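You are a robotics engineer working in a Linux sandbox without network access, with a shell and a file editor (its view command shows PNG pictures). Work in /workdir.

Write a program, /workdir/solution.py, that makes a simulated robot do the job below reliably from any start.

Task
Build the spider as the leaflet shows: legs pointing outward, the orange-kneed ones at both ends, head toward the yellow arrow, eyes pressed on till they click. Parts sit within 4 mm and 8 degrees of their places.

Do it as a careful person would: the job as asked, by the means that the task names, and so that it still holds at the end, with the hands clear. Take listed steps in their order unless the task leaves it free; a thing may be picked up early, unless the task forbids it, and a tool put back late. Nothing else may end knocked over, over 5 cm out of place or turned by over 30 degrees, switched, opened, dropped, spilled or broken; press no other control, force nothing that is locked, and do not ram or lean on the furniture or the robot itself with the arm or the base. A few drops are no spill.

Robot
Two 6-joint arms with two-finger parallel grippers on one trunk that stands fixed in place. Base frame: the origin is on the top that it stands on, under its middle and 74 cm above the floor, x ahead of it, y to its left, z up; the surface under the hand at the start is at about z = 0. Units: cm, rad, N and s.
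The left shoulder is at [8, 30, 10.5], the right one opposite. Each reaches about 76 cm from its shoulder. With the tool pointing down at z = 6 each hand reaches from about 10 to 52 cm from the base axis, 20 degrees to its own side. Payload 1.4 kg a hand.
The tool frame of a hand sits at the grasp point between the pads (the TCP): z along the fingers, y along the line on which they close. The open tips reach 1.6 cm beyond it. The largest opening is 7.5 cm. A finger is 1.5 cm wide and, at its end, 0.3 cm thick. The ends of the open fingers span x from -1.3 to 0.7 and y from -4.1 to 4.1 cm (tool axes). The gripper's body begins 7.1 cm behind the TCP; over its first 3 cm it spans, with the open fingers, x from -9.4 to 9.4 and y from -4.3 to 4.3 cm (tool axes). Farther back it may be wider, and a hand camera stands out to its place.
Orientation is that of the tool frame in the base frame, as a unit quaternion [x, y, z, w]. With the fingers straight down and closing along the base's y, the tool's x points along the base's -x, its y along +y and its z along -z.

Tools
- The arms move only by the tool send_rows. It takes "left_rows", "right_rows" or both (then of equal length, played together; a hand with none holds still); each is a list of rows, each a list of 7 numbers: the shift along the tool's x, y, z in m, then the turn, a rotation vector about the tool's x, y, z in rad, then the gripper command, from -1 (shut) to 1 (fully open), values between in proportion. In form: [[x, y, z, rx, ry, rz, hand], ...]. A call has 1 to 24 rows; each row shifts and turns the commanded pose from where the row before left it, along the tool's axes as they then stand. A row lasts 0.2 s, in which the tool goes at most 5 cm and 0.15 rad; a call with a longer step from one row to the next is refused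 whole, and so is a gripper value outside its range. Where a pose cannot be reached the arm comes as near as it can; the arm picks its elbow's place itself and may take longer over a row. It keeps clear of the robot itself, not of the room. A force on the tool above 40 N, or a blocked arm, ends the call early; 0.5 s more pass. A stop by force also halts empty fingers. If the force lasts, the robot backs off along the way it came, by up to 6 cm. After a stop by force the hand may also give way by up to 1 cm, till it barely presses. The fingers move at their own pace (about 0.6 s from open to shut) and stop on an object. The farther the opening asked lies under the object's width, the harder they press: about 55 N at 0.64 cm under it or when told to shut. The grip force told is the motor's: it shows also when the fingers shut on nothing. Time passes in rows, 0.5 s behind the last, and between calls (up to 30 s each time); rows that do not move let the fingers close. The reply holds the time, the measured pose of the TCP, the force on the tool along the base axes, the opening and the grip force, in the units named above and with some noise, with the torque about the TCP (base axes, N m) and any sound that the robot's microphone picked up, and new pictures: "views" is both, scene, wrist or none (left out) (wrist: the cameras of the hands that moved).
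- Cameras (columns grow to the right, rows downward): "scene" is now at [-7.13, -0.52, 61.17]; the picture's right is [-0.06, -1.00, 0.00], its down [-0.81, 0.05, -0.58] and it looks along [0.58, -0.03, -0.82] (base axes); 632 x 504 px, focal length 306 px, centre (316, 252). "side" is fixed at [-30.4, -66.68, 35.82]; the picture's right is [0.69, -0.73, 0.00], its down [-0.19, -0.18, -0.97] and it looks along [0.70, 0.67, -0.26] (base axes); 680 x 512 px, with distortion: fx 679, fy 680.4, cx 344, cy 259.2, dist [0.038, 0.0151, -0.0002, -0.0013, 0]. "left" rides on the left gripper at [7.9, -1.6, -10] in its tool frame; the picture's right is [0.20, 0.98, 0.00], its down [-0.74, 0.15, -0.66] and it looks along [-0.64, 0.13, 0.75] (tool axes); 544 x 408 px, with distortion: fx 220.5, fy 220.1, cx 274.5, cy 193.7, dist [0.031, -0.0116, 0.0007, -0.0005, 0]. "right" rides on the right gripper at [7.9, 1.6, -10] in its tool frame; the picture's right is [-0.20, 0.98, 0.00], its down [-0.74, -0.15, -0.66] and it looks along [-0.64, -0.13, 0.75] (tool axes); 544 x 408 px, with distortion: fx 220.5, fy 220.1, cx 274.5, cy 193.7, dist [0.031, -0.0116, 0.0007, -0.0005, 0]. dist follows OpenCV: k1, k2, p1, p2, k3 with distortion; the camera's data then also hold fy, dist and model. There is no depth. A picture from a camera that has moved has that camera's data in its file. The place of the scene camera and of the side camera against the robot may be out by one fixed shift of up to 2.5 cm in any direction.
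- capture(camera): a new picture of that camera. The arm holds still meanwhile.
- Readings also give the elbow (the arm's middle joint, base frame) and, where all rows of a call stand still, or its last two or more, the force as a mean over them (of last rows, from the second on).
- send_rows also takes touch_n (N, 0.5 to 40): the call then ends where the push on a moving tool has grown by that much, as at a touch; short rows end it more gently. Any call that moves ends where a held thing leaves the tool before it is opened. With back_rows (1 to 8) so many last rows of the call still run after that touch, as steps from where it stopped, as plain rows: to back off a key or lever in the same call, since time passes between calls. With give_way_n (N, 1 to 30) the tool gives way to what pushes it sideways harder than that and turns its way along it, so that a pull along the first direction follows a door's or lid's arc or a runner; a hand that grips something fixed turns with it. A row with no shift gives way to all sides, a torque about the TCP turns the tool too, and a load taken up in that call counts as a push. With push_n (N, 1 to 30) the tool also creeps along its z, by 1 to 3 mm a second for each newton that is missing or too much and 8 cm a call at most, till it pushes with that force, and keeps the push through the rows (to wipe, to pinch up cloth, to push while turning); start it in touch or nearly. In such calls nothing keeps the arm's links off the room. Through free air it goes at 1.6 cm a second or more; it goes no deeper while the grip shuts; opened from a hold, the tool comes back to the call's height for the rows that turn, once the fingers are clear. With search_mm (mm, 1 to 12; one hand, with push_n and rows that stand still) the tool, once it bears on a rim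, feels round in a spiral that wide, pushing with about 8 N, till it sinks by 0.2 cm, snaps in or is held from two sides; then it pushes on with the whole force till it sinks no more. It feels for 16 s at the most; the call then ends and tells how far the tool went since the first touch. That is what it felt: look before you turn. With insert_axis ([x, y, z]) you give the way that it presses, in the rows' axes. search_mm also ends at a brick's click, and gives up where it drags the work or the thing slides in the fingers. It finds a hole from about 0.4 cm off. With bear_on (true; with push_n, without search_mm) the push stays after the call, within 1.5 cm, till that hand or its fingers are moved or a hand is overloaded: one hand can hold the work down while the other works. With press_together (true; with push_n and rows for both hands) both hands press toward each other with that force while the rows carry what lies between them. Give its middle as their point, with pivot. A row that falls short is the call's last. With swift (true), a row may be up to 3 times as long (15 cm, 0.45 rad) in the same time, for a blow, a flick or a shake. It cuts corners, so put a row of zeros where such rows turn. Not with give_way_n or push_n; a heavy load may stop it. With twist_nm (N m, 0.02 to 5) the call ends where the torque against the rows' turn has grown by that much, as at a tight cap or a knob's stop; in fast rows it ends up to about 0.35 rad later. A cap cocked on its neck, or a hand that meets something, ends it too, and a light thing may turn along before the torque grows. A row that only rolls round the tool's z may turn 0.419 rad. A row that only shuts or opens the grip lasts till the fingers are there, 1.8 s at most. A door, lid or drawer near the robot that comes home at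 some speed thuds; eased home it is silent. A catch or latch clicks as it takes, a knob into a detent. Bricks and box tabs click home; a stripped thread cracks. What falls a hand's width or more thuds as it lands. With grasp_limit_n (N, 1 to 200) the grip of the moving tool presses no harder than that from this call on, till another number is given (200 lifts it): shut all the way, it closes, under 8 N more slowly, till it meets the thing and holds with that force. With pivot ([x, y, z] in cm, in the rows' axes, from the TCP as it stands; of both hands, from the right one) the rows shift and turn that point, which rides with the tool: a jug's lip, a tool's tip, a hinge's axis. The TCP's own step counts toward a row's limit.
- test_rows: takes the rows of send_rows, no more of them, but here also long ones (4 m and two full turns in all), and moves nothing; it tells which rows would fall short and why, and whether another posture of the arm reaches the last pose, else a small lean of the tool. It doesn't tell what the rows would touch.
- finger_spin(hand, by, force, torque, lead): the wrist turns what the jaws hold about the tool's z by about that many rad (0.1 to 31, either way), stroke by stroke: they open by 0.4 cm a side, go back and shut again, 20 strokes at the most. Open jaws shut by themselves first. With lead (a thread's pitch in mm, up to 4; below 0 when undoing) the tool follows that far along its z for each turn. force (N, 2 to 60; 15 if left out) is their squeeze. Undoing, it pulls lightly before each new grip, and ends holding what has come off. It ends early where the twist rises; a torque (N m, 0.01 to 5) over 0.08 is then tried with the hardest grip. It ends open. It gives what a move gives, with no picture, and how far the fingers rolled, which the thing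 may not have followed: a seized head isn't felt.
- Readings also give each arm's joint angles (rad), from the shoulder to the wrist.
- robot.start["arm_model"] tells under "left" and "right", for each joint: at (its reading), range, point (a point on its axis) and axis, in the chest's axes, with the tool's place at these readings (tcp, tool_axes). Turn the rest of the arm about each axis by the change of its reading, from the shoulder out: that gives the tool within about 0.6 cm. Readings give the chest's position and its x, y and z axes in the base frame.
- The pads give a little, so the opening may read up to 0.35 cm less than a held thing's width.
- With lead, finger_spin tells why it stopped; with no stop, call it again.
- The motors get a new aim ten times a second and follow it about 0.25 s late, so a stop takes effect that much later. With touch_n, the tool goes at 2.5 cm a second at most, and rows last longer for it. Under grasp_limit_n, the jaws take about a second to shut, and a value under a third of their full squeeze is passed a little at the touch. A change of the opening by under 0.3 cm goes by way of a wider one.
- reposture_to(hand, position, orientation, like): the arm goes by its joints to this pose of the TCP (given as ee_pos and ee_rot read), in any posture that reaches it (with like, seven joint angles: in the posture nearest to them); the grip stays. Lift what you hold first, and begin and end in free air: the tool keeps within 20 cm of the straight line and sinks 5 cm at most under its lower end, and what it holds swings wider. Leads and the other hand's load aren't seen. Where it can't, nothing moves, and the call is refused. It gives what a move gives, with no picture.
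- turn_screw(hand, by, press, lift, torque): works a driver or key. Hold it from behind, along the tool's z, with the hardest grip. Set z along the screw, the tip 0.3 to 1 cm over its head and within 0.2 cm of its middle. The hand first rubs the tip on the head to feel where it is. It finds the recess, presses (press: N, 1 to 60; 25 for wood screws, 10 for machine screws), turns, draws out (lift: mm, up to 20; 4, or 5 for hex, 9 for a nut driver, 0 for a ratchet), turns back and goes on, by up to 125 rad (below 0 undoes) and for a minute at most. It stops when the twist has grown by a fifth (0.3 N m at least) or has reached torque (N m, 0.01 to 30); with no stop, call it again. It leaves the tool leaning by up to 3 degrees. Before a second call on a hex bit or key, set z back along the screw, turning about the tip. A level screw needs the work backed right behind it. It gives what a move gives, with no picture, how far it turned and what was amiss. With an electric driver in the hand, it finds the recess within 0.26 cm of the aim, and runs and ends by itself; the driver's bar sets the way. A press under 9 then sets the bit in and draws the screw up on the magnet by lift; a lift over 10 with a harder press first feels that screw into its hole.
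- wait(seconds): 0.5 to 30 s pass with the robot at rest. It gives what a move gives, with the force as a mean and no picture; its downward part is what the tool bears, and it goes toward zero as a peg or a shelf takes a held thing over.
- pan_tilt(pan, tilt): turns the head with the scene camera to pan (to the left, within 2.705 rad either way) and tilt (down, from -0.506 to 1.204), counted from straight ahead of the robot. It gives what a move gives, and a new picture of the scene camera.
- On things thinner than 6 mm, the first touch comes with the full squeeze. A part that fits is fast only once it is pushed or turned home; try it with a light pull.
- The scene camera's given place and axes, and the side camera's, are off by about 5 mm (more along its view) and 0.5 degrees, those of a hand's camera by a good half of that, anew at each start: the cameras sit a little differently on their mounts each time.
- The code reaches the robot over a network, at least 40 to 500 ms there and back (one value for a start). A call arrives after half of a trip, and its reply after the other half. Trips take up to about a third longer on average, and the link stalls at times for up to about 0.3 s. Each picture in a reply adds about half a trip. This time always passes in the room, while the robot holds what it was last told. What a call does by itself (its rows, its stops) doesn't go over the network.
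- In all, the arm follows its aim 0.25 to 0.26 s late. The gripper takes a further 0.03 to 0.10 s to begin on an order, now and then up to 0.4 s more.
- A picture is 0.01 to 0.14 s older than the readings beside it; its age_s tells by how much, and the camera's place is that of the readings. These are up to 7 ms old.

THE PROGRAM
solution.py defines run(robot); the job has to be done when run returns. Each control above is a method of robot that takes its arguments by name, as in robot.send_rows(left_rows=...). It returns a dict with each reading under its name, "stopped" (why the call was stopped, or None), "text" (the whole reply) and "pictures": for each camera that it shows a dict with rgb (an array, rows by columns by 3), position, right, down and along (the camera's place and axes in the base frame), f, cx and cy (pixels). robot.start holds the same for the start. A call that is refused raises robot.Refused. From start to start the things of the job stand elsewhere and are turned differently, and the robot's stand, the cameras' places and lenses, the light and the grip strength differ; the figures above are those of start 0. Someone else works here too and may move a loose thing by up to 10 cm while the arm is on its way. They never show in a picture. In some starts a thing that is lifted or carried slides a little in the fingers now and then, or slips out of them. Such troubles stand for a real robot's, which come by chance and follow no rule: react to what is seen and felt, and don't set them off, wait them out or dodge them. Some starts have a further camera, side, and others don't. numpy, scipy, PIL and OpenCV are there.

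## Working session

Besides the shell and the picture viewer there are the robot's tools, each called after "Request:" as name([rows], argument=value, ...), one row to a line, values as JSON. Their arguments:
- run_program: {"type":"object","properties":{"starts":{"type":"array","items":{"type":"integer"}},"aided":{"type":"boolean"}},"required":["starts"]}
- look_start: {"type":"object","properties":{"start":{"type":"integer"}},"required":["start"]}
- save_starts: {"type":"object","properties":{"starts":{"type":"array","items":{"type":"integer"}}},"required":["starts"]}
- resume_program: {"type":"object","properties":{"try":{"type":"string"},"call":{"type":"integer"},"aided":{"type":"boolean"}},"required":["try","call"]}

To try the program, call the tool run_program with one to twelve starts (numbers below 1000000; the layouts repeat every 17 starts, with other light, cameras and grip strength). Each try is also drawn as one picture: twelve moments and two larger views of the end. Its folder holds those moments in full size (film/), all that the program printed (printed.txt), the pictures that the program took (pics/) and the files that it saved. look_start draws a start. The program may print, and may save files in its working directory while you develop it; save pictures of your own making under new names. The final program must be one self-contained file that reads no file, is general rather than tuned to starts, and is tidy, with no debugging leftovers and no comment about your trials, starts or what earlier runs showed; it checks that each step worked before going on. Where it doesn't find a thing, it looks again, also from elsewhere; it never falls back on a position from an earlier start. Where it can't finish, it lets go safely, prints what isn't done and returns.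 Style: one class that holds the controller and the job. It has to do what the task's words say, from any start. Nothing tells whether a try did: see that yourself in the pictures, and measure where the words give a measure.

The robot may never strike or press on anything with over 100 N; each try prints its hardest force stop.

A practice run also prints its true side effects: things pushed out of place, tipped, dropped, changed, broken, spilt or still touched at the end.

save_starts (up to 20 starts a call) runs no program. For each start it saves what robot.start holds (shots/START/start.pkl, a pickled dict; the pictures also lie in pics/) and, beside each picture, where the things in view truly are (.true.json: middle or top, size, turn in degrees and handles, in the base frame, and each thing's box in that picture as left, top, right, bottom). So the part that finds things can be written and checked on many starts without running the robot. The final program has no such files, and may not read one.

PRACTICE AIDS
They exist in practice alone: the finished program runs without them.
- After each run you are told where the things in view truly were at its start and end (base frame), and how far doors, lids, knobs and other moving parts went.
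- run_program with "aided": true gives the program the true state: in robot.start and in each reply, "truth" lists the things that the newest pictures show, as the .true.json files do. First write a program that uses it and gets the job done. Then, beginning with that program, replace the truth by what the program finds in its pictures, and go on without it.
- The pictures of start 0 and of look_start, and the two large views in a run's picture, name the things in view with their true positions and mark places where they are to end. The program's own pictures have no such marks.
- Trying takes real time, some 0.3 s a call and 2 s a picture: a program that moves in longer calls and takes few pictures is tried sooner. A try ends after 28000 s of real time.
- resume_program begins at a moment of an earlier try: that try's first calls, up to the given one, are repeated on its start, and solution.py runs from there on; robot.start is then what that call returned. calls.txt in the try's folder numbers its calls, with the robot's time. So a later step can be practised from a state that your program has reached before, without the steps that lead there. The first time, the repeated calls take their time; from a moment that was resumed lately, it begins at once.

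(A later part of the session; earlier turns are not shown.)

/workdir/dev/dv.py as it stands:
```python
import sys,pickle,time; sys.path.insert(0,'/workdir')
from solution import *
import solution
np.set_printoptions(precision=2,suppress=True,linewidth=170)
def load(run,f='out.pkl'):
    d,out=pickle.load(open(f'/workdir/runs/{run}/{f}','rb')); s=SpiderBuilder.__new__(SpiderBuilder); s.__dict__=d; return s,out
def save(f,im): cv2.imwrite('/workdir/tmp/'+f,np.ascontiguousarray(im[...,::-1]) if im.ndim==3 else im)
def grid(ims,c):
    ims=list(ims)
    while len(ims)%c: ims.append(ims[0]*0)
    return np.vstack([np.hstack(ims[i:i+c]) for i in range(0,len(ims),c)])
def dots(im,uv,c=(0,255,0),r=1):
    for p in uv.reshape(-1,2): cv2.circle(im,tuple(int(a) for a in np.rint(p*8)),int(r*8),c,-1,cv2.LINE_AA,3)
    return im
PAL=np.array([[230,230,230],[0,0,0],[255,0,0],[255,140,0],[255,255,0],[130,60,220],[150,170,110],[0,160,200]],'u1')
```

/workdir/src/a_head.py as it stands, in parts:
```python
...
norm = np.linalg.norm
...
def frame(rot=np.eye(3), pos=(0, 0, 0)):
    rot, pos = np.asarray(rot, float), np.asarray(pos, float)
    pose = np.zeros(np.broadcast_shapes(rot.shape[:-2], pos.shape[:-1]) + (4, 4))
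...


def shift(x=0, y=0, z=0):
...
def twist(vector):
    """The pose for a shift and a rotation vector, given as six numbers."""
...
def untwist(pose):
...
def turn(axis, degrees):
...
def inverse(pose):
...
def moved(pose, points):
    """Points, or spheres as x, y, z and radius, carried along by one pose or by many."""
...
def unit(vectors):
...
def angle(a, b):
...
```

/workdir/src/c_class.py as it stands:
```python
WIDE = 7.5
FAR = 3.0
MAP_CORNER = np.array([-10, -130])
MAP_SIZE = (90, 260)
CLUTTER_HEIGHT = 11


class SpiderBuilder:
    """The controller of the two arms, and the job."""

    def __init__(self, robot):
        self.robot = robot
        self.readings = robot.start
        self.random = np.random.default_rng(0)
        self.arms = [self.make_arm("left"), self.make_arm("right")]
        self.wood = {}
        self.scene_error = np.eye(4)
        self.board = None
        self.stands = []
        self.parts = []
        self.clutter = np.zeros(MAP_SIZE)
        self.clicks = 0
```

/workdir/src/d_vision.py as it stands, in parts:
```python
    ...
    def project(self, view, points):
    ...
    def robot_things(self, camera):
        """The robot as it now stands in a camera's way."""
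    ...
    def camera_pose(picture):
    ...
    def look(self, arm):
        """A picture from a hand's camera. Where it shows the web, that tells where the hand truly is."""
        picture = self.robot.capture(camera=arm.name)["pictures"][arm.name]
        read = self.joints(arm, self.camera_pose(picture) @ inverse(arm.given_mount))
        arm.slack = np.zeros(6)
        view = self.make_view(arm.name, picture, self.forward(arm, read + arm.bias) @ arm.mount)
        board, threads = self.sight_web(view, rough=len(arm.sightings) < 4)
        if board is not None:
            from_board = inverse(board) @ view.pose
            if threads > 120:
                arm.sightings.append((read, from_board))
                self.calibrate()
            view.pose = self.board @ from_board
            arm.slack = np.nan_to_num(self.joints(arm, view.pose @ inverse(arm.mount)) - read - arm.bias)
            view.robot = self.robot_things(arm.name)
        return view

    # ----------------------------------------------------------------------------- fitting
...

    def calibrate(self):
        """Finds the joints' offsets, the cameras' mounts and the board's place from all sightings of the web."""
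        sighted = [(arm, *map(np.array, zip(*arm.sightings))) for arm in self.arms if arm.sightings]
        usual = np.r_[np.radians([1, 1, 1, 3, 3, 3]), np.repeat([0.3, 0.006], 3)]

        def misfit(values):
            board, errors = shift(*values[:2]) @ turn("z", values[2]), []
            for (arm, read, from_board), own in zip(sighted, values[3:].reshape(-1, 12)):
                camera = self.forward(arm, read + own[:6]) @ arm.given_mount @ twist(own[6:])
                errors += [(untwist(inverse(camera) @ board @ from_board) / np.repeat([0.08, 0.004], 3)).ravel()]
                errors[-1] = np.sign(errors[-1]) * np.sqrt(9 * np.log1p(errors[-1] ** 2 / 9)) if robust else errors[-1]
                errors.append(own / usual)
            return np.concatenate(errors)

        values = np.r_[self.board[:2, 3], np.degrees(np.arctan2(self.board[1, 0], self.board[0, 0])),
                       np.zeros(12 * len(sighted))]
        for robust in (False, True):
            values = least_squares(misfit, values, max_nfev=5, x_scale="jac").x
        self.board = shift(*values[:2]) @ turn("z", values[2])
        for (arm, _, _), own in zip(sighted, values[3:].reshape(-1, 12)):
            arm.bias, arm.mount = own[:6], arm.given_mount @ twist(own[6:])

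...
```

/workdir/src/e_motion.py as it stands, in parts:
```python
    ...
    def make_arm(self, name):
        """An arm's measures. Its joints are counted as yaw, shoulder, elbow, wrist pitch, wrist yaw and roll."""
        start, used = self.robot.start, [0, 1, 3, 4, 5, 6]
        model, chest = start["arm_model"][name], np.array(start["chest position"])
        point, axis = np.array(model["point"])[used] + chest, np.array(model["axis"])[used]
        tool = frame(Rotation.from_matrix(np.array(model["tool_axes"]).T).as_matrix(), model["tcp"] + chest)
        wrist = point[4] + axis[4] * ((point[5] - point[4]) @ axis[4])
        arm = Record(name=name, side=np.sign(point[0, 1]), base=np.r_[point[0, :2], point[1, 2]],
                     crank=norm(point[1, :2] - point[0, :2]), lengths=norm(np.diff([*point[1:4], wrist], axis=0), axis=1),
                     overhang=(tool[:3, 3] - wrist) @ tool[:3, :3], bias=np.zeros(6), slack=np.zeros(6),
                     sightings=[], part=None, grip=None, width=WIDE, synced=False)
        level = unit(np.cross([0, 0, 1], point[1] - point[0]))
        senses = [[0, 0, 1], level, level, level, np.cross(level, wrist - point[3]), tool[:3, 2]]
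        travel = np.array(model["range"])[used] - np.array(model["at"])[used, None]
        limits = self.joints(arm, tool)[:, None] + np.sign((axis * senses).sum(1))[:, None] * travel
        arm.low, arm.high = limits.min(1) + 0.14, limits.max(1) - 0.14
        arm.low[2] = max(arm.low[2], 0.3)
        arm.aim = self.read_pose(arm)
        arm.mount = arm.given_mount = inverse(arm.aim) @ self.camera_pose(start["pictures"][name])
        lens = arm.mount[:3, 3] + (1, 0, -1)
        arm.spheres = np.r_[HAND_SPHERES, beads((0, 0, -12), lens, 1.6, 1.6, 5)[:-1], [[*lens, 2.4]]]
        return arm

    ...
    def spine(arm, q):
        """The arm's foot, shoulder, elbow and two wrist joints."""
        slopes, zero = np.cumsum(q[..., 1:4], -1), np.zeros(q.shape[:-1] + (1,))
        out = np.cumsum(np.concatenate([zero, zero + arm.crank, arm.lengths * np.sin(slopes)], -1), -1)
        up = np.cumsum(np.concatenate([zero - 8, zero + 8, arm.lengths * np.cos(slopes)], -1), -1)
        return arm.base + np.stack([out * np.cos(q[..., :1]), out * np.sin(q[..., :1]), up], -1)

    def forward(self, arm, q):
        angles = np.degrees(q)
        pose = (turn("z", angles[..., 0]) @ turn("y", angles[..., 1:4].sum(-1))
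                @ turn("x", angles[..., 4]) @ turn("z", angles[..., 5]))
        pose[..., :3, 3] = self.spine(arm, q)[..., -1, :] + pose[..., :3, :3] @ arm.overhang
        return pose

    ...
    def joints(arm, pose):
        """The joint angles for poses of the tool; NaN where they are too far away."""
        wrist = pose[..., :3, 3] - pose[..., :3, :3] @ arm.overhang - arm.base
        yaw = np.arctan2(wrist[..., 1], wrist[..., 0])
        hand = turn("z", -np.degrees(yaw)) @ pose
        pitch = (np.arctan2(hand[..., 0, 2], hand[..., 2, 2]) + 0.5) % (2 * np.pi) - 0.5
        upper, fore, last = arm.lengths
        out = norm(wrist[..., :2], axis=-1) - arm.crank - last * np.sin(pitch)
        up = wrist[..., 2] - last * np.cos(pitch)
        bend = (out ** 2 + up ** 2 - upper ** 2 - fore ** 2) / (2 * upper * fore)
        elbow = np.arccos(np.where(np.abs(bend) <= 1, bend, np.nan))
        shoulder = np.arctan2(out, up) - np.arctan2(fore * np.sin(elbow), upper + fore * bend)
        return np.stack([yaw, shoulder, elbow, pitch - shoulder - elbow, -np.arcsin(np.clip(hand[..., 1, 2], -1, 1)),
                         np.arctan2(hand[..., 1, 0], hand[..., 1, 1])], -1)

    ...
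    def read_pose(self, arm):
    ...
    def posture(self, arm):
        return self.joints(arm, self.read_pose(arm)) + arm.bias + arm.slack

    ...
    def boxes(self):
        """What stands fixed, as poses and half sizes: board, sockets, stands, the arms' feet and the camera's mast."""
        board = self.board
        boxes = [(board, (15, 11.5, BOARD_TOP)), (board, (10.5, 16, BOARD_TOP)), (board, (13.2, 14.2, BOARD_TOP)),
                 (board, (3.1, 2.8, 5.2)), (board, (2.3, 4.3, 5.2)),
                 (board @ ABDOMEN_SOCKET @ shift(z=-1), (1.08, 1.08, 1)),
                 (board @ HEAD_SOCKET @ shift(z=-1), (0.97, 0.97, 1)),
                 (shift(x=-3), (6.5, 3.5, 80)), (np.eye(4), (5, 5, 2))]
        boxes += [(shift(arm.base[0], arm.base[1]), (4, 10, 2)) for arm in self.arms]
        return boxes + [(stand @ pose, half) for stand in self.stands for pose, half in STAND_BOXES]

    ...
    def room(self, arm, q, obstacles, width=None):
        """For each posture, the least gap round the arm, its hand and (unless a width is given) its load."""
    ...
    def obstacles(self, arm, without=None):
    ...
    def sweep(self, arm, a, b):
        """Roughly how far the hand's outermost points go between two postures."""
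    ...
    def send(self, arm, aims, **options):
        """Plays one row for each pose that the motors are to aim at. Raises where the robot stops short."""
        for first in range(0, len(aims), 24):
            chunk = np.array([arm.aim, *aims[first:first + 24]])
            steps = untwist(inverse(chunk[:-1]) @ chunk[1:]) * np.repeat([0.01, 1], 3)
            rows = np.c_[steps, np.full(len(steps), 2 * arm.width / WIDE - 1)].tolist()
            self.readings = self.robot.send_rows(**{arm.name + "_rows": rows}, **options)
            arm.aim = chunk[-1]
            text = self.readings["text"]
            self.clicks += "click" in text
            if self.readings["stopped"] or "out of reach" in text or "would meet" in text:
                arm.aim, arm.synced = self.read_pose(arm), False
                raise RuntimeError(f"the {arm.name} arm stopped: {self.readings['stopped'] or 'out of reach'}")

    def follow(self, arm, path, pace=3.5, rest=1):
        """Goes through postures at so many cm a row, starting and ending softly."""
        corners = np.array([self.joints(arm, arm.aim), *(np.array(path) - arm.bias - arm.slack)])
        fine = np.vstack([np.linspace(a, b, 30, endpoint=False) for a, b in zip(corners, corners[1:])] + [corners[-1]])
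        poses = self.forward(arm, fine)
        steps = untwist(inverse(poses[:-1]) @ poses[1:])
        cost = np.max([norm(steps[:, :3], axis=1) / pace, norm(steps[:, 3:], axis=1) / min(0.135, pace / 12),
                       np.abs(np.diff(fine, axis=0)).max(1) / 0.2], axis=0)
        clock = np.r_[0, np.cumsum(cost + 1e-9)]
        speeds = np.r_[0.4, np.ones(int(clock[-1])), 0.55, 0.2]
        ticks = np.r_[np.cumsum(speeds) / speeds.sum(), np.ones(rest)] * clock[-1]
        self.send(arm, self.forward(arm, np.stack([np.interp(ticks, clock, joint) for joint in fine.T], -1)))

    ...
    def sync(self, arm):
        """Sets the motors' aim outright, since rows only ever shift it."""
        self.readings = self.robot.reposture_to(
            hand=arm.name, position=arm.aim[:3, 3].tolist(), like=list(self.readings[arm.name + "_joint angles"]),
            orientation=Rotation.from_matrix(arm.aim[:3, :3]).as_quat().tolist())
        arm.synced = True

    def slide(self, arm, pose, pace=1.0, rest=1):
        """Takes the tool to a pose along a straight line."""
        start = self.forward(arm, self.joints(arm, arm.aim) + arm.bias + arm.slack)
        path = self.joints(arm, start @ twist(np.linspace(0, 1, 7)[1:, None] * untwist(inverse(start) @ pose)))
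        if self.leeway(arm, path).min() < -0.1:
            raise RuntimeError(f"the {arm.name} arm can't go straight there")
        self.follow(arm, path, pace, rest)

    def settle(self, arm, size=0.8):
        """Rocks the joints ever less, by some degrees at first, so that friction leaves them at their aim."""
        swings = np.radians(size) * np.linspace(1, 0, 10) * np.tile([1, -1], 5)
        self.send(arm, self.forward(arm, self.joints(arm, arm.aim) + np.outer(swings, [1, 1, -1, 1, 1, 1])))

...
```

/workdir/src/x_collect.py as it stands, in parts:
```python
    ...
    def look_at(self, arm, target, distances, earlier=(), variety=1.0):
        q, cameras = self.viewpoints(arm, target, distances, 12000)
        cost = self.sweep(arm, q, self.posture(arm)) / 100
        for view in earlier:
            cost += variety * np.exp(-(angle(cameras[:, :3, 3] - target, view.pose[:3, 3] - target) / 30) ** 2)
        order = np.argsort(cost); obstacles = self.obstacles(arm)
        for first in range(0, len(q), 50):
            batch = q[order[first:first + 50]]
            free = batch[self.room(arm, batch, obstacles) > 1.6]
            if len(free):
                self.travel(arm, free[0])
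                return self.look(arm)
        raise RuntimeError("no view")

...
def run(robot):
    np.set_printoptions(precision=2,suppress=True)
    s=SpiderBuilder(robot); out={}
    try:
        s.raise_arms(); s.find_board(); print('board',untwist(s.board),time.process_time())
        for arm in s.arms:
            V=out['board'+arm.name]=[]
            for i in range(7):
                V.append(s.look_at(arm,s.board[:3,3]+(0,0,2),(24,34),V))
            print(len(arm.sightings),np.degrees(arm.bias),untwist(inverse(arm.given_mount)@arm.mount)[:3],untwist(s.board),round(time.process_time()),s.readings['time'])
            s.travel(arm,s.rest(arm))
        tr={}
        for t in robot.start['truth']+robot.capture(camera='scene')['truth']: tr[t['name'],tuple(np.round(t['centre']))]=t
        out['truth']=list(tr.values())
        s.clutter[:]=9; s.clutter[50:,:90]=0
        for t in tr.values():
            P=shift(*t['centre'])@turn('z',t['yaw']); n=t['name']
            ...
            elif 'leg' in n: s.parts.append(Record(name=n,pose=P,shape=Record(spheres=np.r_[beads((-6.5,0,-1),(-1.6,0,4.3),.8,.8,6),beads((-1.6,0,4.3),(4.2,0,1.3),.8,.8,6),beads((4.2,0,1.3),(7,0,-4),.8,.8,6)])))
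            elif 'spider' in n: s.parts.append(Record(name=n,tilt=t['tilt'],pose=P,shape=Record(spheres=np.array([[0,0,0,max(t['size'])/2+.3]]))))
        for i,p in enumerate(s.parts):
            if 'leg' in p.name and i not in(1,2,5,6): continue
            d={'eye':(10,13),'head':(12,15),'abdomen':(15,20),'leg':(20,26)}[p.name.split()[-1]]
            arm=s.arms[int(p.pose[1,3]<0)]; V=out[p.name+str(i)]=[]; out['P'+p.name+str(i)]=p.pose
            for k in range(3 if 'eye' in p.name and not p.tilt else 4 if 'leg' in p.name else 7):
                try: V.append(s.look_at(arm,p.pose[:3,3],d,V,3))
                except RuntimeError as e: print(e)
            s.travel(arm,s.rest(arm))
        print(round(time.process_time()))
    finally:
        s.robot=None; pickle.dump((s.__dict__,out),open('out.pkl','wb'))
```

```bash
cd /workdir/dev && python - <<'EOF'
from dv import *
for n in (0,3,7,12):
    st=pickle.load(open(f'../shots/{n}/start.pkl','rb')); m=st['arm_model']['left']
    print(n,st['chest position'],st['chest axes'],m['point'][0],m['axis'][0],m['axis'][1],m['point'][2],m['axis'][2],m['range'][2])
    s=SpiderBuilder(Record(start=st)); a=s.arms[0]; print(a.lengths,a.overhang,a.crank,untwist(a.given_mount).round(3).tolist())
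EOF
```

```text
0 [-0.0, -0.0, 10.51] [[1.0, 0.0, 0.0], [0.0, 1.0, 0.0], [0.0, 0.0, 1.0]] [6.0, 30.0, -4.09] [0.0, 0.0, -1.0] [0.0069, 1.0, 0.0] [8.0, 29.98, 0.0] [0.0, 0.0, 0.0] [0.0, 0.0]
[26.41 25.22  7.4 ] [ 4.4   0.   16.62] 2.000099997500125 [7.803, -1.611, -10.051, -0.6, -0.489, 1.305]
3 [-0.0, -0.01, 10.52] [[1.0, 0.0, 0.0], [0.0, 1.0, 0.0], [0.0, 0.0, 1.0]] [6.0, 30.0, -4.09] [0.0, 0.0, -1.0] [0.0072, 1.0, 0.0] [8.0, 29.98, 0.0] [0.0, 0.0, 0.0] [0.0, 0.0]
[26.4  25.23  7.4 ] [ 4.4   0.   16.63] 2.000099997500125 [7.897, -1.661, -10.061, -0.601, -0.49, 1.304]
7 [0.01, 0.0, 10.52] [[1.0, 0.0, 0.0], [0.0, 1.0, 0.0], [0.0, 0.0, 1.0]] [6.0, 30.0, -4.09] [0.0, 0.0, -1.0] [0.0074, 1.0, 0.0] [8.0, 29.98, 0.0] [0.0, 0.0, 0.0] [0.0, 0.0]
[26.41 25.22  7.41] [ 4.41 -0.   16.63] 2.000099997500125 [7.864, -1.671, -10.034, -0.601, -0.488, 1.304]
12 [-0.01, -0.0, 10.48] [[1.0, 0.0, 0.0], [0.0, 1.0, 0.0], [0.0, 0.0, 1.0]] [6.0, 30.0, -4.09] [0.0, 0.0, -1.0] [0.0072, 1.0, 0.0] [8.0, 29.98, 0.0] [0.0, 0.0, 0.0] [0.0, 0.0]
[26.4  25.22  7.4 ] [ 4.4   0.   16.63] 2.000099997500125 [7.793, -1.641, -10.077, -0.6, -0.486, 1.304]
```

```bash
cd /workdir/src && cat > ../dev/ed.py <<'EOF'
def sub(f,*pairs):
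    f='/workdir/src/'+f; t=open(f).read()
    for a,b in zip(pairs[::2],pairs[1::2]):
        assert t.count(a)==1,(t.count(a),a)
        t=t.replace(a,b)
    open(f,'w').write(t)
def method(f,name,new):
    import re
    f='/workdir/src/'+f; t=open(f).read()
    m=re.search(r'(    @staticmethod\n)?    def '+name+r'\(.*?\n\n(?=    [@d#]|\n|\Z)',t,re.S); assert m,name
    open(f,'w').write(t[:m.start()]+(new.strip('\n')+'\n\n' if new.strip() else '')+t[m.end():])
EOF
cd ../dev && python - <<'EOF'
from ed import *
sub('e_motion.py',
'''bias=np.zeros(6), slack=np.zeros(6),
                     sightings=[]''','''bias=np.zeros(6), slack=np.zeros(6),
                     seat=np.eye(4), sightings=[]''',
'''        arm.aim = self.read_pose(arm)
        arm.mount = arm.given_mount = inverse(arm.aim) @''','''        arm.aim = self.read_joints(arm)
        arm.mount = arm.given_mount = inverse(self.forward(arm, arm.aim)) @''',
'''        return arm.base + np.stack([out * np.cos(q[..., :1]), out * np.sin(q[..., :1]), up], -1)
''','''        points = arm.base + np.stack([out * np.cos(q[..., :1]), out * np.sin(q[..., :1]), up], -1)
        return points @ arm.seat[:3, :3].T + arm.seat[:3, 3]
''',
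'pose = (turn("z", angles[..., 0])','pose = (arm.seat @ turn("z", angles[..., 0])',
'''too far away."""
''','''too far away."""
        pose = inverse(arm.seat) @ pose
''',
'self.joints(arm, self.read_pose(arm)) + arm.bias','self.read_joints(arm) + arm.bias',
'''one row for each pose that''','''one row for each posture that''',
'''            chunk = np.array([arm.aim, *aims[first:first + 24]])
            steps = untwist(inverse(chunk[:-1]) @ chunk[1:])''','''            chunk = np.array([arm.aim, *aims[first:first + 24]])
            poses = self.forward(arm, chunk)
            steps = untwist(inverse(poses[:-1]) @ poses[1:])''',
'arm.aim, arm.synced = self.read_pose(arm), False','arm.aim, arm.synced = self.read_joints(arm), False',
'np.array([self.joints(arm, arm.aim), *(','np.array([arm.aim, *(',
'self.send(arm, self.forward(arm, np.stack([np.interp(ticks, clock, joint) for joint in fine.T], -1)))','self.send(arm, np.stack([np.interp(ticks, clock, joint) for joint in fine.T], -1))',
'''        self.readings = self.robot.reposture_to(
            hand=arm.name, position=arm.aim[:3, 3]''','''        pose = inverse(arm.seat) @ self.forward(arm, arm.aim)
        self.readings = self.robot.reposture_to(
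            hand=arm.name, position=pose[:3, 3]''',
'Rotation.from_matrix(arm.aim[:3, :3])','Rotation.from_matrix(pose[:3, :3])',
'self.joints(arm, arm.aim) + arm.bias','arm.aim + arm.bias',
'self.send(arm, self.forward(arm, self.joints(arm, arm.aim) + np.outer(swings, [1, 1, -1, 1, 1, 1])))','self.send(arm, arm.aim + np.outer(swings, [1, 1, -1, 1, 1, 1]))',
'(shift(arm.base[0], arm.base[1]), (4, 10, 2))','(arm.seat @ shift(*arm.base[:2]), (4, 10, 2))')
method('e_motion.py','read_pose','''
    def read_joints(self, arm):
        rot = Rotation.from_quat(self.readings[arm.name + "_ee_rot"]).as_matrix()
        return self.joints(arm, arm.seat @ frame(rot, self.readings[arm.name + "_ee_pos"]))
''')
sub('d_vision.py','self.joints(arm, self.camera_pose(picture) @ inverse(arm.given_mount))','self.joints(arm, arm.seat @ self.camera_pose(picture) @ inverse(arm.given_mount))',
'rough=len(arm.sightings) < 4','rough=len(arm.sightings) < 6',
'''            view.robot = self.robot_things(arm.name)
''','''            view.robot = self.robot_things(arm.name)
        view.read = read  #DEV
''')
method('d_vision.py','calibrate','''
    def calibrate(self):
        """Finds the board's place and each arm's joint offsets, seat and camera mount from all sightings of the web."""
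        sighted = [(arm, *map(np.array, zip(*arm.sightings))) for arm in self.arms if arm.sightings]
        usual = np.r_[np.radians([1, 1, 1, 3, 3, 3]), np.repeat([0.3, 0.006, 0.6], 3), 0.012, 0.012]

        def misfit(values, tolerance):
            self.board, errors = shift(*values[:2]) @ turn("z", values[2]), []
            for (arm, read, from_board), own in zip(sighted, values[3:].reshape(len(sighted), -1)):
                arm.bias, arm.mount = own[:6].copy(), arm.given_mount @ twist(own[6:12])
                arm.seat = frame(pos=arm.base) @ twist([*own[12:], 0]) @ frame(pos=-arm.base)
                camera = self.forward(arm, read + arm.bias) @ arm.mount
                error = (untwist(inverse(camera) @ self.board @ from_board) / np.repeat([0.06, 0.002], 3)).ravel()
                errors += [np.sign(error) * tolerance * np.sqrt(np.log1p((error / tolerance) ** 2)), own / usual]
            return np.concatenate(errors)

        values = np.r_[self.board[:2, 3], np.degrees(untwist(self.board)[5]), np.zeros(len(usual) * len(sighted))]
        for tolerance in (100, 3):
            values = least_squares(misfit, values, max_nfev=4, x_scale="jac", args=(tolerance,)).x
        misfit(values, 3)
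''')
sub('x_collect.py','''        cost = self.sweep(arm, q, self.posture(arm)) / 100
''','''        cost = self.sweep(arm, q, self.posture(arm)) / 100
        if variety==1:
            cost += 9*(angle(cameras[:, :3, 3] - target,np.array([0,0,1.]))>42)
            if arm.sightings: cost -= 1.5*np.minimum(cdist(q,[r for r,_ in arm.sightings]).min(1),1.1)
''','(24,34),V))','(20,32),V))','for i in range(7):\n                V.append','for i in range(10):\n                V.append','except RuntimeError as e: print(e)','''except RuntimeError as e: print(e,[l for l in s.readings['text'].split('\\n') if 'reach' in l],np.degrees(s.posture(arm)),s.room(arm,s.posture(arm)[None],s.obstacles(arm)))''')
EOF
cd ../src; cat a_head.py b_shapes.py c_class.py d_vision.py e_motion.py x_collect.py > ../solution.py; cd ../dev; python - <<'EOF'
from dv import *
s,o=load('009_start12')
for a in s.arms: a.seat=np.eye(4)
t=time.time(); s.calibrate(); print(time.time()-t,s.board[:3,3],[untwist(a.seat) for a in s.arms])
for a in s.arms:
    r,f=map(np.array,zip(*a.sightings)); C=s.forward(a,r+a.bias)@a.mount; e=untwist(inverse(C)@s.board@f); print(e.std(0)*[1,1,1,57,57,57],s.posture(a))
EOF
```

```text
0.1268923282623291 [35.82  1.56  0.  ] [array([-0.06,  0.07, -0.49,  0.  , -0.02,  0.  ]), array([ 0.24, -0.07,  0.01, -0.  , -0.  ,  0.  ])]
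[0.05 0.06 0.04 0.06 0.08 0.13] [ 0.01 -0.42  1.53  1.41  0.01 -0.  ]
[0.06 0.03 0.08 0.11 0.11 0.1 ] [ 0.01 -0.44  1.55  1.39  0.    0.  ]
```

Request:
run_program(starts=[3,7,12], aided=true)

```text
start 3: the program crashed; ended at 0 s after 0 calls; force stops 0; side effects: none; picture: runs/010_start3/film.png
truly, at the start (base frame, cm): web board middle [33.8, -0.5, 2.6], turned -93.0 degrees; long spider leg middle [42.9, -31.4, 6.1], turned -6.0 degrees; long spider leg middle [43.4, -27.2, 6.1], turned -6.0 degrees; short spider leg middle [41.2, -35.4, 5.5], turned -6.0 degrees; short spider leg middle [42.5, -22.9, 5.5], turned -6.0 degrees; short spider leg middle [37.7, 22.1, 5.5], turned 2.0 degrees; short spider leg middle [37.3, 30.5, 5.5], turned 2.0 degrees; long spider leg middle [38.9, 26.3, 6.1], turned 2.0 degrees; long spider leg middle [38.5, 34.7, 6.1], turned 2.0 degrees; spider abdomen middle [29.1, -31.2, 4.8], turned 16.0 degrees; spider head middle [12.4, 33.4, 2.0], turned -121.0 degrees; spider eye middle [23.8, 22.0, 2.2], turned -115.0 degrees; spider eye middle [27.1, 16.2, 0.8], turned 114.0 degrees; parts stand middle [36.6, -28.6, 2.4], turned -96.0 degrees; parts stand middle [32.2, 28.1, 2.4], turned -88.0 degrees; yellow plug middle [34.9, -46.0, 0.7], turned 176.0 degrees
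truly, at the end (base frame, cm): web board middle [33.8, -0.5, 2.6], turned -93.0 degrees; long spider leg middle [42.9, -31.4, 6.1], turned -6.0 degrees; long spider leg middle [43.4, -27.2, 6.1], turned -6.0 degrees; short spider leg middle [41.2, -35.4, 5.5], turned -6.0 degrees; short spider leg middle [42.5, -22.9, 5.5], turned -6.0 degrees; short spider leg middle [37.7, 22.1, 5.5], turned 2.0 degrees; short spider leg middle [37.3, 30.5, 5.5], turned 2.0 degrees; long spider leg middle [38.9, 26.3, 6.1], turned 2.0 degrees; long spider leg middle [38.5, 34.7, 6.1], turned 2.0 degrees; spider abdomen middle [29.1, -31.2, 4.8], turned 16.0 degrees; spider head middle [12.4, 33.4, 2.0], turned -121.0 degrees; spider eye middle [23.8, 22.0, 2.2], turned -115.0 degrees; spider eye middle [27.1, 16.2, 0.8], turned 114.0 degrees; parts stand middle [36.6, -28.6, 2.4], turned -96.0 degrees; parts stand middle [32.2, 28.1, 2.4], turned -88.0 degrees; yellow plug middle [34.9, -46.0, 0.7], turned 176.0 degrees
Traceback (most recent call last):
  File "solution.py", line 784, in run
    s.raise_arms(); s.find_board(); print('board',untwist(s.board),time.process_time())
    ~~~~~~~~~~~~^^
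  File "solution.py", line 756, in raise_arms
    self.slide(arm, shift(z=3) @ arm.aim @ turn("y", -8), pace=2, rest=0)
                    ~~~~~~~~~~~^~~~~~~~~
ValueError: matmul: Input operand 1 has a mismatch in its core dimension 0, with gufunc signature (n?,k),(k,m?)->(n?,m?) (size 6 is different from 4)

start 7: the program crashed; ended at 0 s after 0 calls; force stops 0; side effects: none; picture: runs/010_start7/film.png
truly, at the start (base frame, cm): web board middle [38.2, -1.2, 2.6], turned -89.0 degrees; long spider leg middle [46.0, -30.8, 6.1], turned 8.0 degrees; long spider leg middle [45.4, -26.6, 6.1], turned 8.0 degrees; short spider leg middle [45.2, -35.1, 5.5], turned 8.0 degrees; short spider leg middle [43.5, -22.6, 5.5], turned 8.0 degrees; short spider leg middle [42.5, 21.9, 5.5], turned 0.0 degrees; short spider leg middle [42.5, 30.3, 5.5], turned 0.0 degrees; long spider leg middle [43.8, 26.1, 6.1], turned 0.0 degrees; long spider leg middle [43.8, 34.5, 6.1], turned 0.0 degrees; spider abdomen middle [26.0, -35.7, 4.8], turned -94.0 degrees; spider head middle [26.2, 43.1, 2.1], turned -96.0 degrees; spider eye middle [28.3, 17.1, 1.0], turned -54.0 degrees; spider eye middle [41.8, 17.5, 1.0], turned -169.0 degrees; parts stand middle [37.3, 28.2, 2.4], turned -90.0 degrees; parts stand middle [39.2, -29.6, 2.4], turned -82.0 degrees; yellow plug middle [34.9, -46.0, 0.7], turned 176.0 degrees
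truly, at the end (base frame, cm): web board middle [38.2, -1.2, 2.6], turned -89.0 degrees; long spider leg middle [46.0, -30.8, 6.1], turned 8.0 degrees; long spider leg middle [45.4, -26.6, 6.1], turned 8.0 degrees; short spider leg middle [45.2, -35.1, 5.5], turned 8.0 degrees; short spider leg middle [43.5, -22.6, 5.5], turned 8.0 degrees; short spider leg middle [42.5, 21.9, 5.5], turned 0.0 degrees; short spider leg middle [42.5, 30.3, 5.5], turned 0.0 degrees; long spider leg middle [43.8, 26.1, 6.1], turned 0.0 degrees; long spider leg middle [43.8, 34.5, 6.1], turned 0.0 degrees; spider abdomen middle [26.0, -35.7, 4.8], turned -94.0 degrees; spider head middle [26.2, 43.1, 2.1], turned -96.0 degrees; spider eye middle [28.3, 17.1, 1.0], turned -54.0 degrees; spider eye middle [41.8, 17.5, 1.0], turned -169.0 degrees; parts stand middle [37.3, 28.2, 2.4], turned -90.0 degrees; parts stand middle [39.2, -29.6, 2.4], turned -82.0 degrees; yellow plug middle [34.9, -46.0, 0.7], turned 176.0 degrees
Traceback (most recent call last):
  File "solution.py", line 784, in run
    s.raise_arms(); s.find_board(); print('board',untwist(s.board),time.process_time())
    ~~~~~~~~~~~~^^
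  File "solution.py", line 756, in raise_arms
    self.slide(arm, shift(z=3) @ arm.aim @ turn("y", -8), pace=2, rest=0)
                    ~~~~~~~~~~~^~~~~~~~~
ValueError: matmul: Input operand 1 has a mismatch in its core dimension 0, with gufunc signature (n?,k),(k,m?)->(n?,m?) (size 6 is different from 4)

start 12: the program crashed; ended at 0 s after 0 calls; force stops 0; side effects: none; picture: runs/010_start12/film.png
truly, at the start (base frame, cm): web board middle [36.7, 1.9, 2.6], turned -87.0 degrees; long spider leg middle [44.8, -31.7, 6.1], turned -3.0 degrees; long spider leg middle [45.0, -27.5, 6.1], turned -3.0 degrees; short spider leg middle [43.2, -35.8, 5.5], turned -3.0 degrees; short spider leg middle [43.9, -23.3, 5.5], turned -3.0 degrees; short spider leg middle [43.4, 21.6, 5.5], turned -1.0 degrees; short spider leg middle [43.5, 30.0, 5.5], turned -1.0 degrees; long spider leg middle [44.8, 25.8, 6.1], turned -1.0 degrees; long spider leg middle [44.9, 34.2, 6.1], turned -1.0 degrees; spider abdomen middle [17.7, -31.6, 3.6], turned 142.0 degrees; spider head middle [21.9, 28.7, 3.8], turned -79.0 degrees; spider eye middle [29.0, 21.1, 2.2], turned 163.0 degrees; spider eye middle [34.9, 26.5, 2.2], turned -7.0 degrees; parts stand middle [38.2, 28.0, 2.4], turned -91.0 degrees; parts stand middle [38.3, -29.2, 2.4], turned -93.0 degrees; yellow plug middle [34.9, -46.0, 0.7], turned 176.0 degrees
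truly, at the end (base frame, cm): web board middle [36.7, 1.9, 2.6], turned -87.0 degrees; long spider leg middle [44.8, -31.7, 6.1], turned -3.0 degrees; long spider leg middle [45.0, -27.5, 6.1], turned -3.0 degrees; short spider leg middle [43.2, -35.8, 5.5], turned -3.0 degrees; short spider leg middle [43.9, -23.3, 5.5], turned -3.0 degrees; short spider leg middle [43.4, 21.6, 5.5], turned -1.0 degrees; short spider leg middle [43.5, 30.0, 5.5], turned -1.0 degrees; long spider leg middle [44.8, 25.8, 6.1], turned -1.0 degrees; long spider leg middle [44.9, 34.2, 6.1], turned -1.0 degrees; spider abdomen middle [17.7, -31.6, 3.6], turned 142.0 degrees; spider head middle [21.9, 28.7, 3.8], turned -79.0 degrees; spider eye middle [29.0, 21.1, 2.2], turned 163.0 degrees; spider eye middle [34.9, 26.5, 2.2], turned -7.0 degrees; parts stand middle [38.2, 28.0, 2.4], turned -91.0 degrees; parts stand middle [38.3, -29.2, 2.4], turned -93.0 degrees; yellow plug middle [34.9, -46.0, 0.7], turned 176.0 degrees
Traceback (most recent call last):
  File "solution.py", line 784, in run
    s.raise_arms(); s.find_board(); print('board',untwist(s.board),time.process_time())
    ~~~~~~~~~~~~^^
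  File "solution.py", line 756, in raise_arms
    self.slide(arm, shift(z=3) @ arm.aim @ turn("y", -8), pace=2, rest=0)
                    ~~~~~~~~~~~^~~~~~~~~
ValueError: matmul: Input operand 1 has a mismatch in its core dimension 0, with gufunc signature (n?,k),(k,m?)->(n?,m?) (size 6 is different from 4)
```

```bash
cd /workdir/src && sed -i 's/@ arm.aim @ turn/@ self.tool(arm) @ turn/' x_collect.py && cat a_head.py b_shapes.py c_class.py d_vision.py e_motion.py x_collect.py > ../solution.py
```

```text
(no output)
```

Request:
run_program(starts=[3,7,12], aided=true)

```text
start 3: the program ran to its end; ended at 351 s after 153 calls; force stops 0; side effects: none; picture: runs/011_start3/film.png
truly, at the start (base frame, cm): web board middle [33.8, -0.5, 2.6], turned -93.0 degrees; long spider leg middle [42.9, -31.4, 6.1], turned -6.0 degrees; long spider leg middle [43.4, -27.2, 6.1], turned -6.0 degrees; short spider leg middle [41.2, -35.4, 5.5], turned -6.0 degrees; short spider leg middle [42.5, -22.9, 5.5], turned -6.0 degrees; short spider leg middle [37.7, 22.1, 5.5], turned 2.0 degrees; short spider leg middle [37.3, 30.5, 5.5], turned 2.0 degrees; long spider leg middle [38.9, 26.3, 6.1], turned 2.0 degrees; long spider leg middle [38.5, 34.7, 6.1], turned 2.0 degrees; spider abdomen middle [29.1, -31.2, 4.8], turned 16.0 degrees; spider head middle [12.4, 33.4, 2.0], turned -121.0 degrees; spider eye middle [23.8, 22.0, 2.2], turned -115.0 degrees; spider eye middle [27.1, 16.2, 0.8], turned 114.0 degrees; parts stand middle [36.6, -28.6, 2.4], turned -96.0 degrees; parts stand middle [32.2, 28.1, 2.4], turned -88.0 degrees; yellow plug middle [34.9, -46.0, 0.7], turned 176.0 degrees
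truly, at the end (base frame, cm): web board middle [33.8, -0.5, 2.6], turned -93.0 degrees; long spider leg middle [42.9, -31.4, 6.1], turned -6.0 degrees; long spider leg middle [43.4, -27.2, 6.1], turned -6.0 degrees; short spider leg middle [41.2, -35.4, 5.5], turned -6.0 degrees; short spider leg middle [42.5, -22.9, 5.5], turned -6.0 degrees; short spider leg middle [37.7, 22.1, 5.5], turned 2.0 degrees; short spider leg middle [37.3, 30.5, 5.5], turned 2.0 degrees; long spider leg middle [38.9, 26.3, 6.1], turned 2.0 degrees; long spider leg middle [38.5, 34.7, 6.1], turned 2.0 degrees; spider abdomen middle [29.1, -31.2, 4.8], turned 16.0 degrees; spider head middle [12.4, 33.4, 2.0], turned -121.0 degrees; spider eye middle [23.8, 22.0, 2.2], turned -115.0 degrees; spider eye middle [27.1, 16.2, 0.8], turned 114.0 degrees; parts stand middle [32.2, 28.1, 2.4], turned -88.0 degrees; parts stand middle [36.6, -28.6, 2.4], turned -96.0 degrees; yellow plug middle [34.9, -46.0, 0.7], turned 176.0 degrees
truly, parts that move: brown prop box lid flap turns from 90 (shut) to 0 (open) degrees: 0 at the start, 0 to 0 on the way, 0 at the end
board [34.18  0.18  0.   -0.   -0.   -1.63] 1.014083208
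10 [-0.    0.79 -0.21 -3.14  0.9   1.69] [ 0.08 -0.03 -0.04] [35.17 -0.7   0.   -0.   -0.   -1.62] 8 52.9
10 [-0.22  0.67 -0.13 -2.64 -0.53 -0.2 ] [ 0.09  0.12 -0.12] [35.17 -0.44  0.   -0.   -0.   -1.62] 16 114.5
the left arm stopped: out of reach ["left hand out of reach, approached as far as the arm can: row 13 (row 13: the arm can't take that pose from this posture; short by 3.1 cm and 0.07 rad)"] [ -4.1  -38.28  56.54  81.37 -18.96  -8.75] [3.]
the left arm stopped: out of reach ["left hand out of reach, approached as far as the arm can: row 15 (row 15: the arm can't take that pose from this posture; short by 1.0 cm and 0.017 rad)"] [-59.31 -49.25  78.45  36.97 -74.26  26.72] [3.]
25

start 7: the program ran to its end; ended at 337 s after 150 calls; force stops 0; side effects: none; picture: runs/011_start7/film.png
truly, at the start (base frame, cm): web board middle [38.2, -1.2, 2.6], turned -89.0 degrees; long spider leg middle [46.0, -30.8, 6.1], turned 8.0 degrees; long spider leg middle [45.4, -26.6, 6.1], turned 8.0 degrees; short spider leg middle [45.2, -35.1, 5.5], turned 8.0 degrees; short spider leg middle [43.5, -22.6, 5.5], turned 8.0 degrees; short spider leg middle [42.5, 21.9, 5.5], turned 0.0 degrees; short spider leg middle [42.5, 30.3, 5.5], turned 0.0 degrees; long spider leg middle [43.8, 26.1, 6.1], turned 0.0 degrees; long spider leg middle [43.8, 34.5, 6.1], turned 0.0 degrees; spider abdomen middle [26.0, -35.7, 4.8], turned -94.0 degrees; spider head middle [26.2, 43.1, 2.1], turned -96.0 degrees; spider eye middle [28.3, 17.1, 1.0], turned -54.0 degrees; spider eye middle [41.8, 17.5, 1.0], turned -169.0 degrees; parts stand middle [37.3, 28.2, 2.4], turned -90.0 degrees; parts stand middle [39.2, -29.6, 2.4], turned -82.0 degrees;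 yellow plug middle [34.9, -46.0, 0.7], turned 176.0 degrees
truly, at the end (base frame, cm): web board middle [38.2, -1.2, 2.6], turned -89.0 degrees; long spider leg middle [46.0, -30.8, 6.1], turned 8.0 degrees; long spider leg middle [45.4, -26.6, 6.1], turned 8.0 degrees; short spider leg middle [45.2, -35.1, 5.5], turned 8.0 degrees; short spider leg middle [43.5, -22.6, 5.5], turned 8.0 degrees; short spider leg middle [42.5, 21.9, 5.5], turned 0.0 degrees; short spider leg middle [42.5, 30.3, 5.5], turned 0.0 degrees; long spider leg middle [43.8, 26.1, 6.1], turned 0.0 degrees; long spider leg middle [43.8, 34.5, 6.1], turned 0.0 degrees; spider abdomen middle [26.0, -35.7, 4.8], turned -94.0 degrees; spider head middle [26.2, 43.1, 2.1], turned -96.0 degrees; spider eye middle [28.3, 17.1, 1.0], turned -54.0 degrees; spider eye middle [41.8, 17.5, 1.0], turned -169.0 degrees; parts stand middle [37.3, 28.2, 2.4], turned -90.0 degrees; parts stand middle [39.2, -29.6, 2.4], turned -82.0 degrees; yellow plug middle [34.9, -46.0, 0.7], turned 176.0 degrees
truly, parts that move: brown prop box lid flap turns from 90 (shut) to 0 (open) degrees: 0 at the start, 0 to 0 on the way, 0 at the end
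board [38.15  0.22  0.    0.    0.   -1.55] 1.000008204
9 [ 0.    0.88  0.09 -1.52  0.6   0.7 ] [0.21 0.16 0.27] [38.69 -1.36  0.    0.    0.   -1.55] 9 57.7
10 [ 0.25  0.67  0.51 -1.28  2.36 -0.45] [ 0.11  0.26 -0.24] [38.65 -1.53  0.    0.    0.   -1.56] 17 106.1
the right arm stopped: out of reach ["right hand out of reach, approached as far as the arm can: row 10 (row 10: the arm would meet the robot's body; short by 0.2 cm and 0.07 rad)"] [  3.51 -38.97 118.57  79.34  10.63  -1.8 ] [2.01]
the left arm stopped: out of reach ["left hand out of reach, approached as far as the arm can: row 5 (row 5: the arm would meet the robot's body; short by 2.2 cm and 0.087 rad)"] [-26.93 -32.94 130.08  50.63  -7.22   6.58] [1.8]
no view [] [ -0.   -25.02  88.2   79.96   0.43   0.41] [3.]
no view [] [ -0.   -25.02  88.2   79.96   0.43   0.41] [3.]
no view [] [ -0.   -25.02  88.2   79.96   0.43   0.41] [3.]
23

start 12: the program ran to its end; ended at 330 s after 145 calls; force stops 0; side effects: none; picture: runs/011_start12/film.png
truly, at the start (base frame, cm): web board middle [36.7, 1.9, 2.6], turned -87.0 degrees; long spider leg middle [44.8, -31.7, 6.1], turned -3.0 degrees; long spider leg middle [45.0, -27.5, 6.1], turned -3.0 degrees; short spider leg middle [43.2, -35.8, 5.5], turned -3.0 degrees; short spider leg middle [43.9, -23.3, 5.5], turned -3.0 degrees; short spider leg middle [43.4, 21.6, 5.5], turned -1.0 degrees; short spider leg middle [43.5, 30.0, 5.5], turned -1.0 degrees; long spider leg middle [44.8, 25.8, 6.1], turned -1.0 degrees; long spider leg middle [44.9, 34.2, 6.1], turned -1.0 degrees; spider abdomen middle [17.7, -31.6, 3.6], turned 142.0 degrees; spider head middle [21.9, 28.7, 3.8], turned -79.0 degrees; spider eye middle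 [29.0, 21.1, 2.2], turned 163.0 degrees; spider eye middle [34.9, 26.5, 2.2], turned -7.0 degrees; parts stand middle [38.2, 28.0, 2.4], turned -91.0 degrees; parts stand middle [38.3, -29.2, 2.4], turned -93.0 degrees; yellow plug middle [34.9, -46.0, 0.7], turned 176.0 degrees
truly, at the end (base frame, cm): web board middle [36.7, 1.9, 2.6], turned -87.0 degrees; long spider leg middle [44.8, -31.7, 6.1], turned -3.0 degrees; long spider leg middle [45.0, -27.5, 6.1], turned -3.0 degrees; short spider leg middle [43.2, -35.8, 5.5], turned -3.0 degrees; short spider leg middle [43.9, -23.3, 5.5], turned -3.0 degrees; short spider leg middle [43.5, 21.2, 5.5], turned 1.0 degrees; short spider leg middle [43.4, 29.6, 5.5], turned 1.0 degrees; long spider leg middle [44.8, 25.5, 6.1], turned 1.0 degrees; long spider leg middle [44.7, 33.9, 6.1], turned 1.0 degrees; spider abdomen middle [17.7, -31.6, 3.6], turned 142.0 degrees; spider head middle [21.9, 27.8, 3.8], turned -78.0 degrees; spider eye middle [29.2, 20.4, 2.2], turned 164.0 degrees; spider eye middle [34.9, 25.9, 2.2], turned -5.0 degrees; parts stand middle [38.3, -29.2, 2.4], turned -93.0 degrees; parts stand middle [38.2, 27.5, 2.4], turned -89.0 degrees; yellow plug middle [34.9, -46.0, 0.7], turned 176.0 degrees
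board [35.57  2.1   0.    0.    0.   -1.53] 1.041386521
10 [-0.    0.6   0.3   1.48  0.43 -0.56] [-0.04 -0.12  0.14] [36.02  1.69  0.    0.    0.   -1.53] 8 49.7
10 [-0.65 -0.06  0.34  3.45  0.31 -0.09] [-0.13  0.08 -0.47] [35.64  1.57  0.    0.    0.   -1.53] 16 119.1
no view [] [ -0.55 -24.82  88.13  80.02  -0.4   -0.08] [3.]
no view [] [ -0.55 -24.82  88.13  80.02  -0.4   -0.08] [3.]
no view [] [ -0.55 -24.82  88.13  80.02  -0.4   -0.08] [3.]
22
```

```bash
cd /workdir/dev && cat >> dv.py <<'EOF'
def crop(s,v,c,r,n=240,img=None):
    z=np.array(c)-v.pose[:3,3]; d=norm(z); z/=d; a=unit(np.cross(z,[0,0,1.])); b=np.cross(z,a)
    g=np.linspace(-r,r,n); X=np.array(c)+g[None,:,None]*a+g[:,None,None]*b
    uv=s.project(v,X).astype('f4'); im=cv2.remap(v.rgb if img is None else img,uv[...,0],uv[...,1],cv2.INTER_CUBIC)
    im=(255*(im/255.)**.7).astype('u1')
    cv2.putText(im,'d%.0f az%.0f el%.0f'%(d,np.degrees(np.arctan2(-z[1],-z[0])),np.degrees(np.arcsin(-z[2]))),(3,12),0,.4,(255,0,0),1); return im
EOF
python - <<'EOF'
from dv import *
ims=[]
for run in('011_start3','011_start7','011_start12'):
    s,o=load(run); print(run,s.board[:2,3])
    for a in s.arms:
        r,f=map(np.array,zip(*a.sightings)); C=s.forward(a,r+a.bias)@a.mount; e=untwist(inverse(C)@s.board@f); print(len(r),e.std(0)*[1,1,1,57,57,57],moved(a.seat,a.base)[0]-a.base,np.degrees(untwist(a.seat)[3:5]))
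    for k in o:
        if k.startswith('spider') and ('head' in k or len(o[k])>3): ims+=[crop(s,v,o['P'+k][:3,3],7 if 'abd' in k else 4.5 if 'head' in k else 3,200) for v in o[k]]
save('a.png',grid(ims,8))
EOF
```

```text
011_start3 [35.24 -0.45]
16 [0.08 0.07 0.06 0.07 0.14 0.12] [-0.04  0.31  0.12] [ 0.09 -1.  ]
14 [0.07 0.07 0.06 0.08 0.15 0.11] [ 0.04 -0.31  0.28] [-0.27 -0.9 ]
011_start7 [38.65 -1.53]
11 [0.04 0.06 0.04 0.08 0.08 0.1 ] [ 0.03 -0.04 -0.02] [ 0.23 -1.08]
11 [0.07 0.07 0.07 0.11 0.07 0.12] [-0.03  0.04 -0.08] [-0.23 -1.05]
011_start12 [35.67  1.55]
13 [0.07 0.06 0.03 0.07 0.09 0.13] [-0.3   0.   -0.18] [ 0.07 -0.85]
12 [0.04 0.06 0.05 0.11 0.06 0.08] [ 0.3  -0.   -0.18] [-0.24 -0.17]
```

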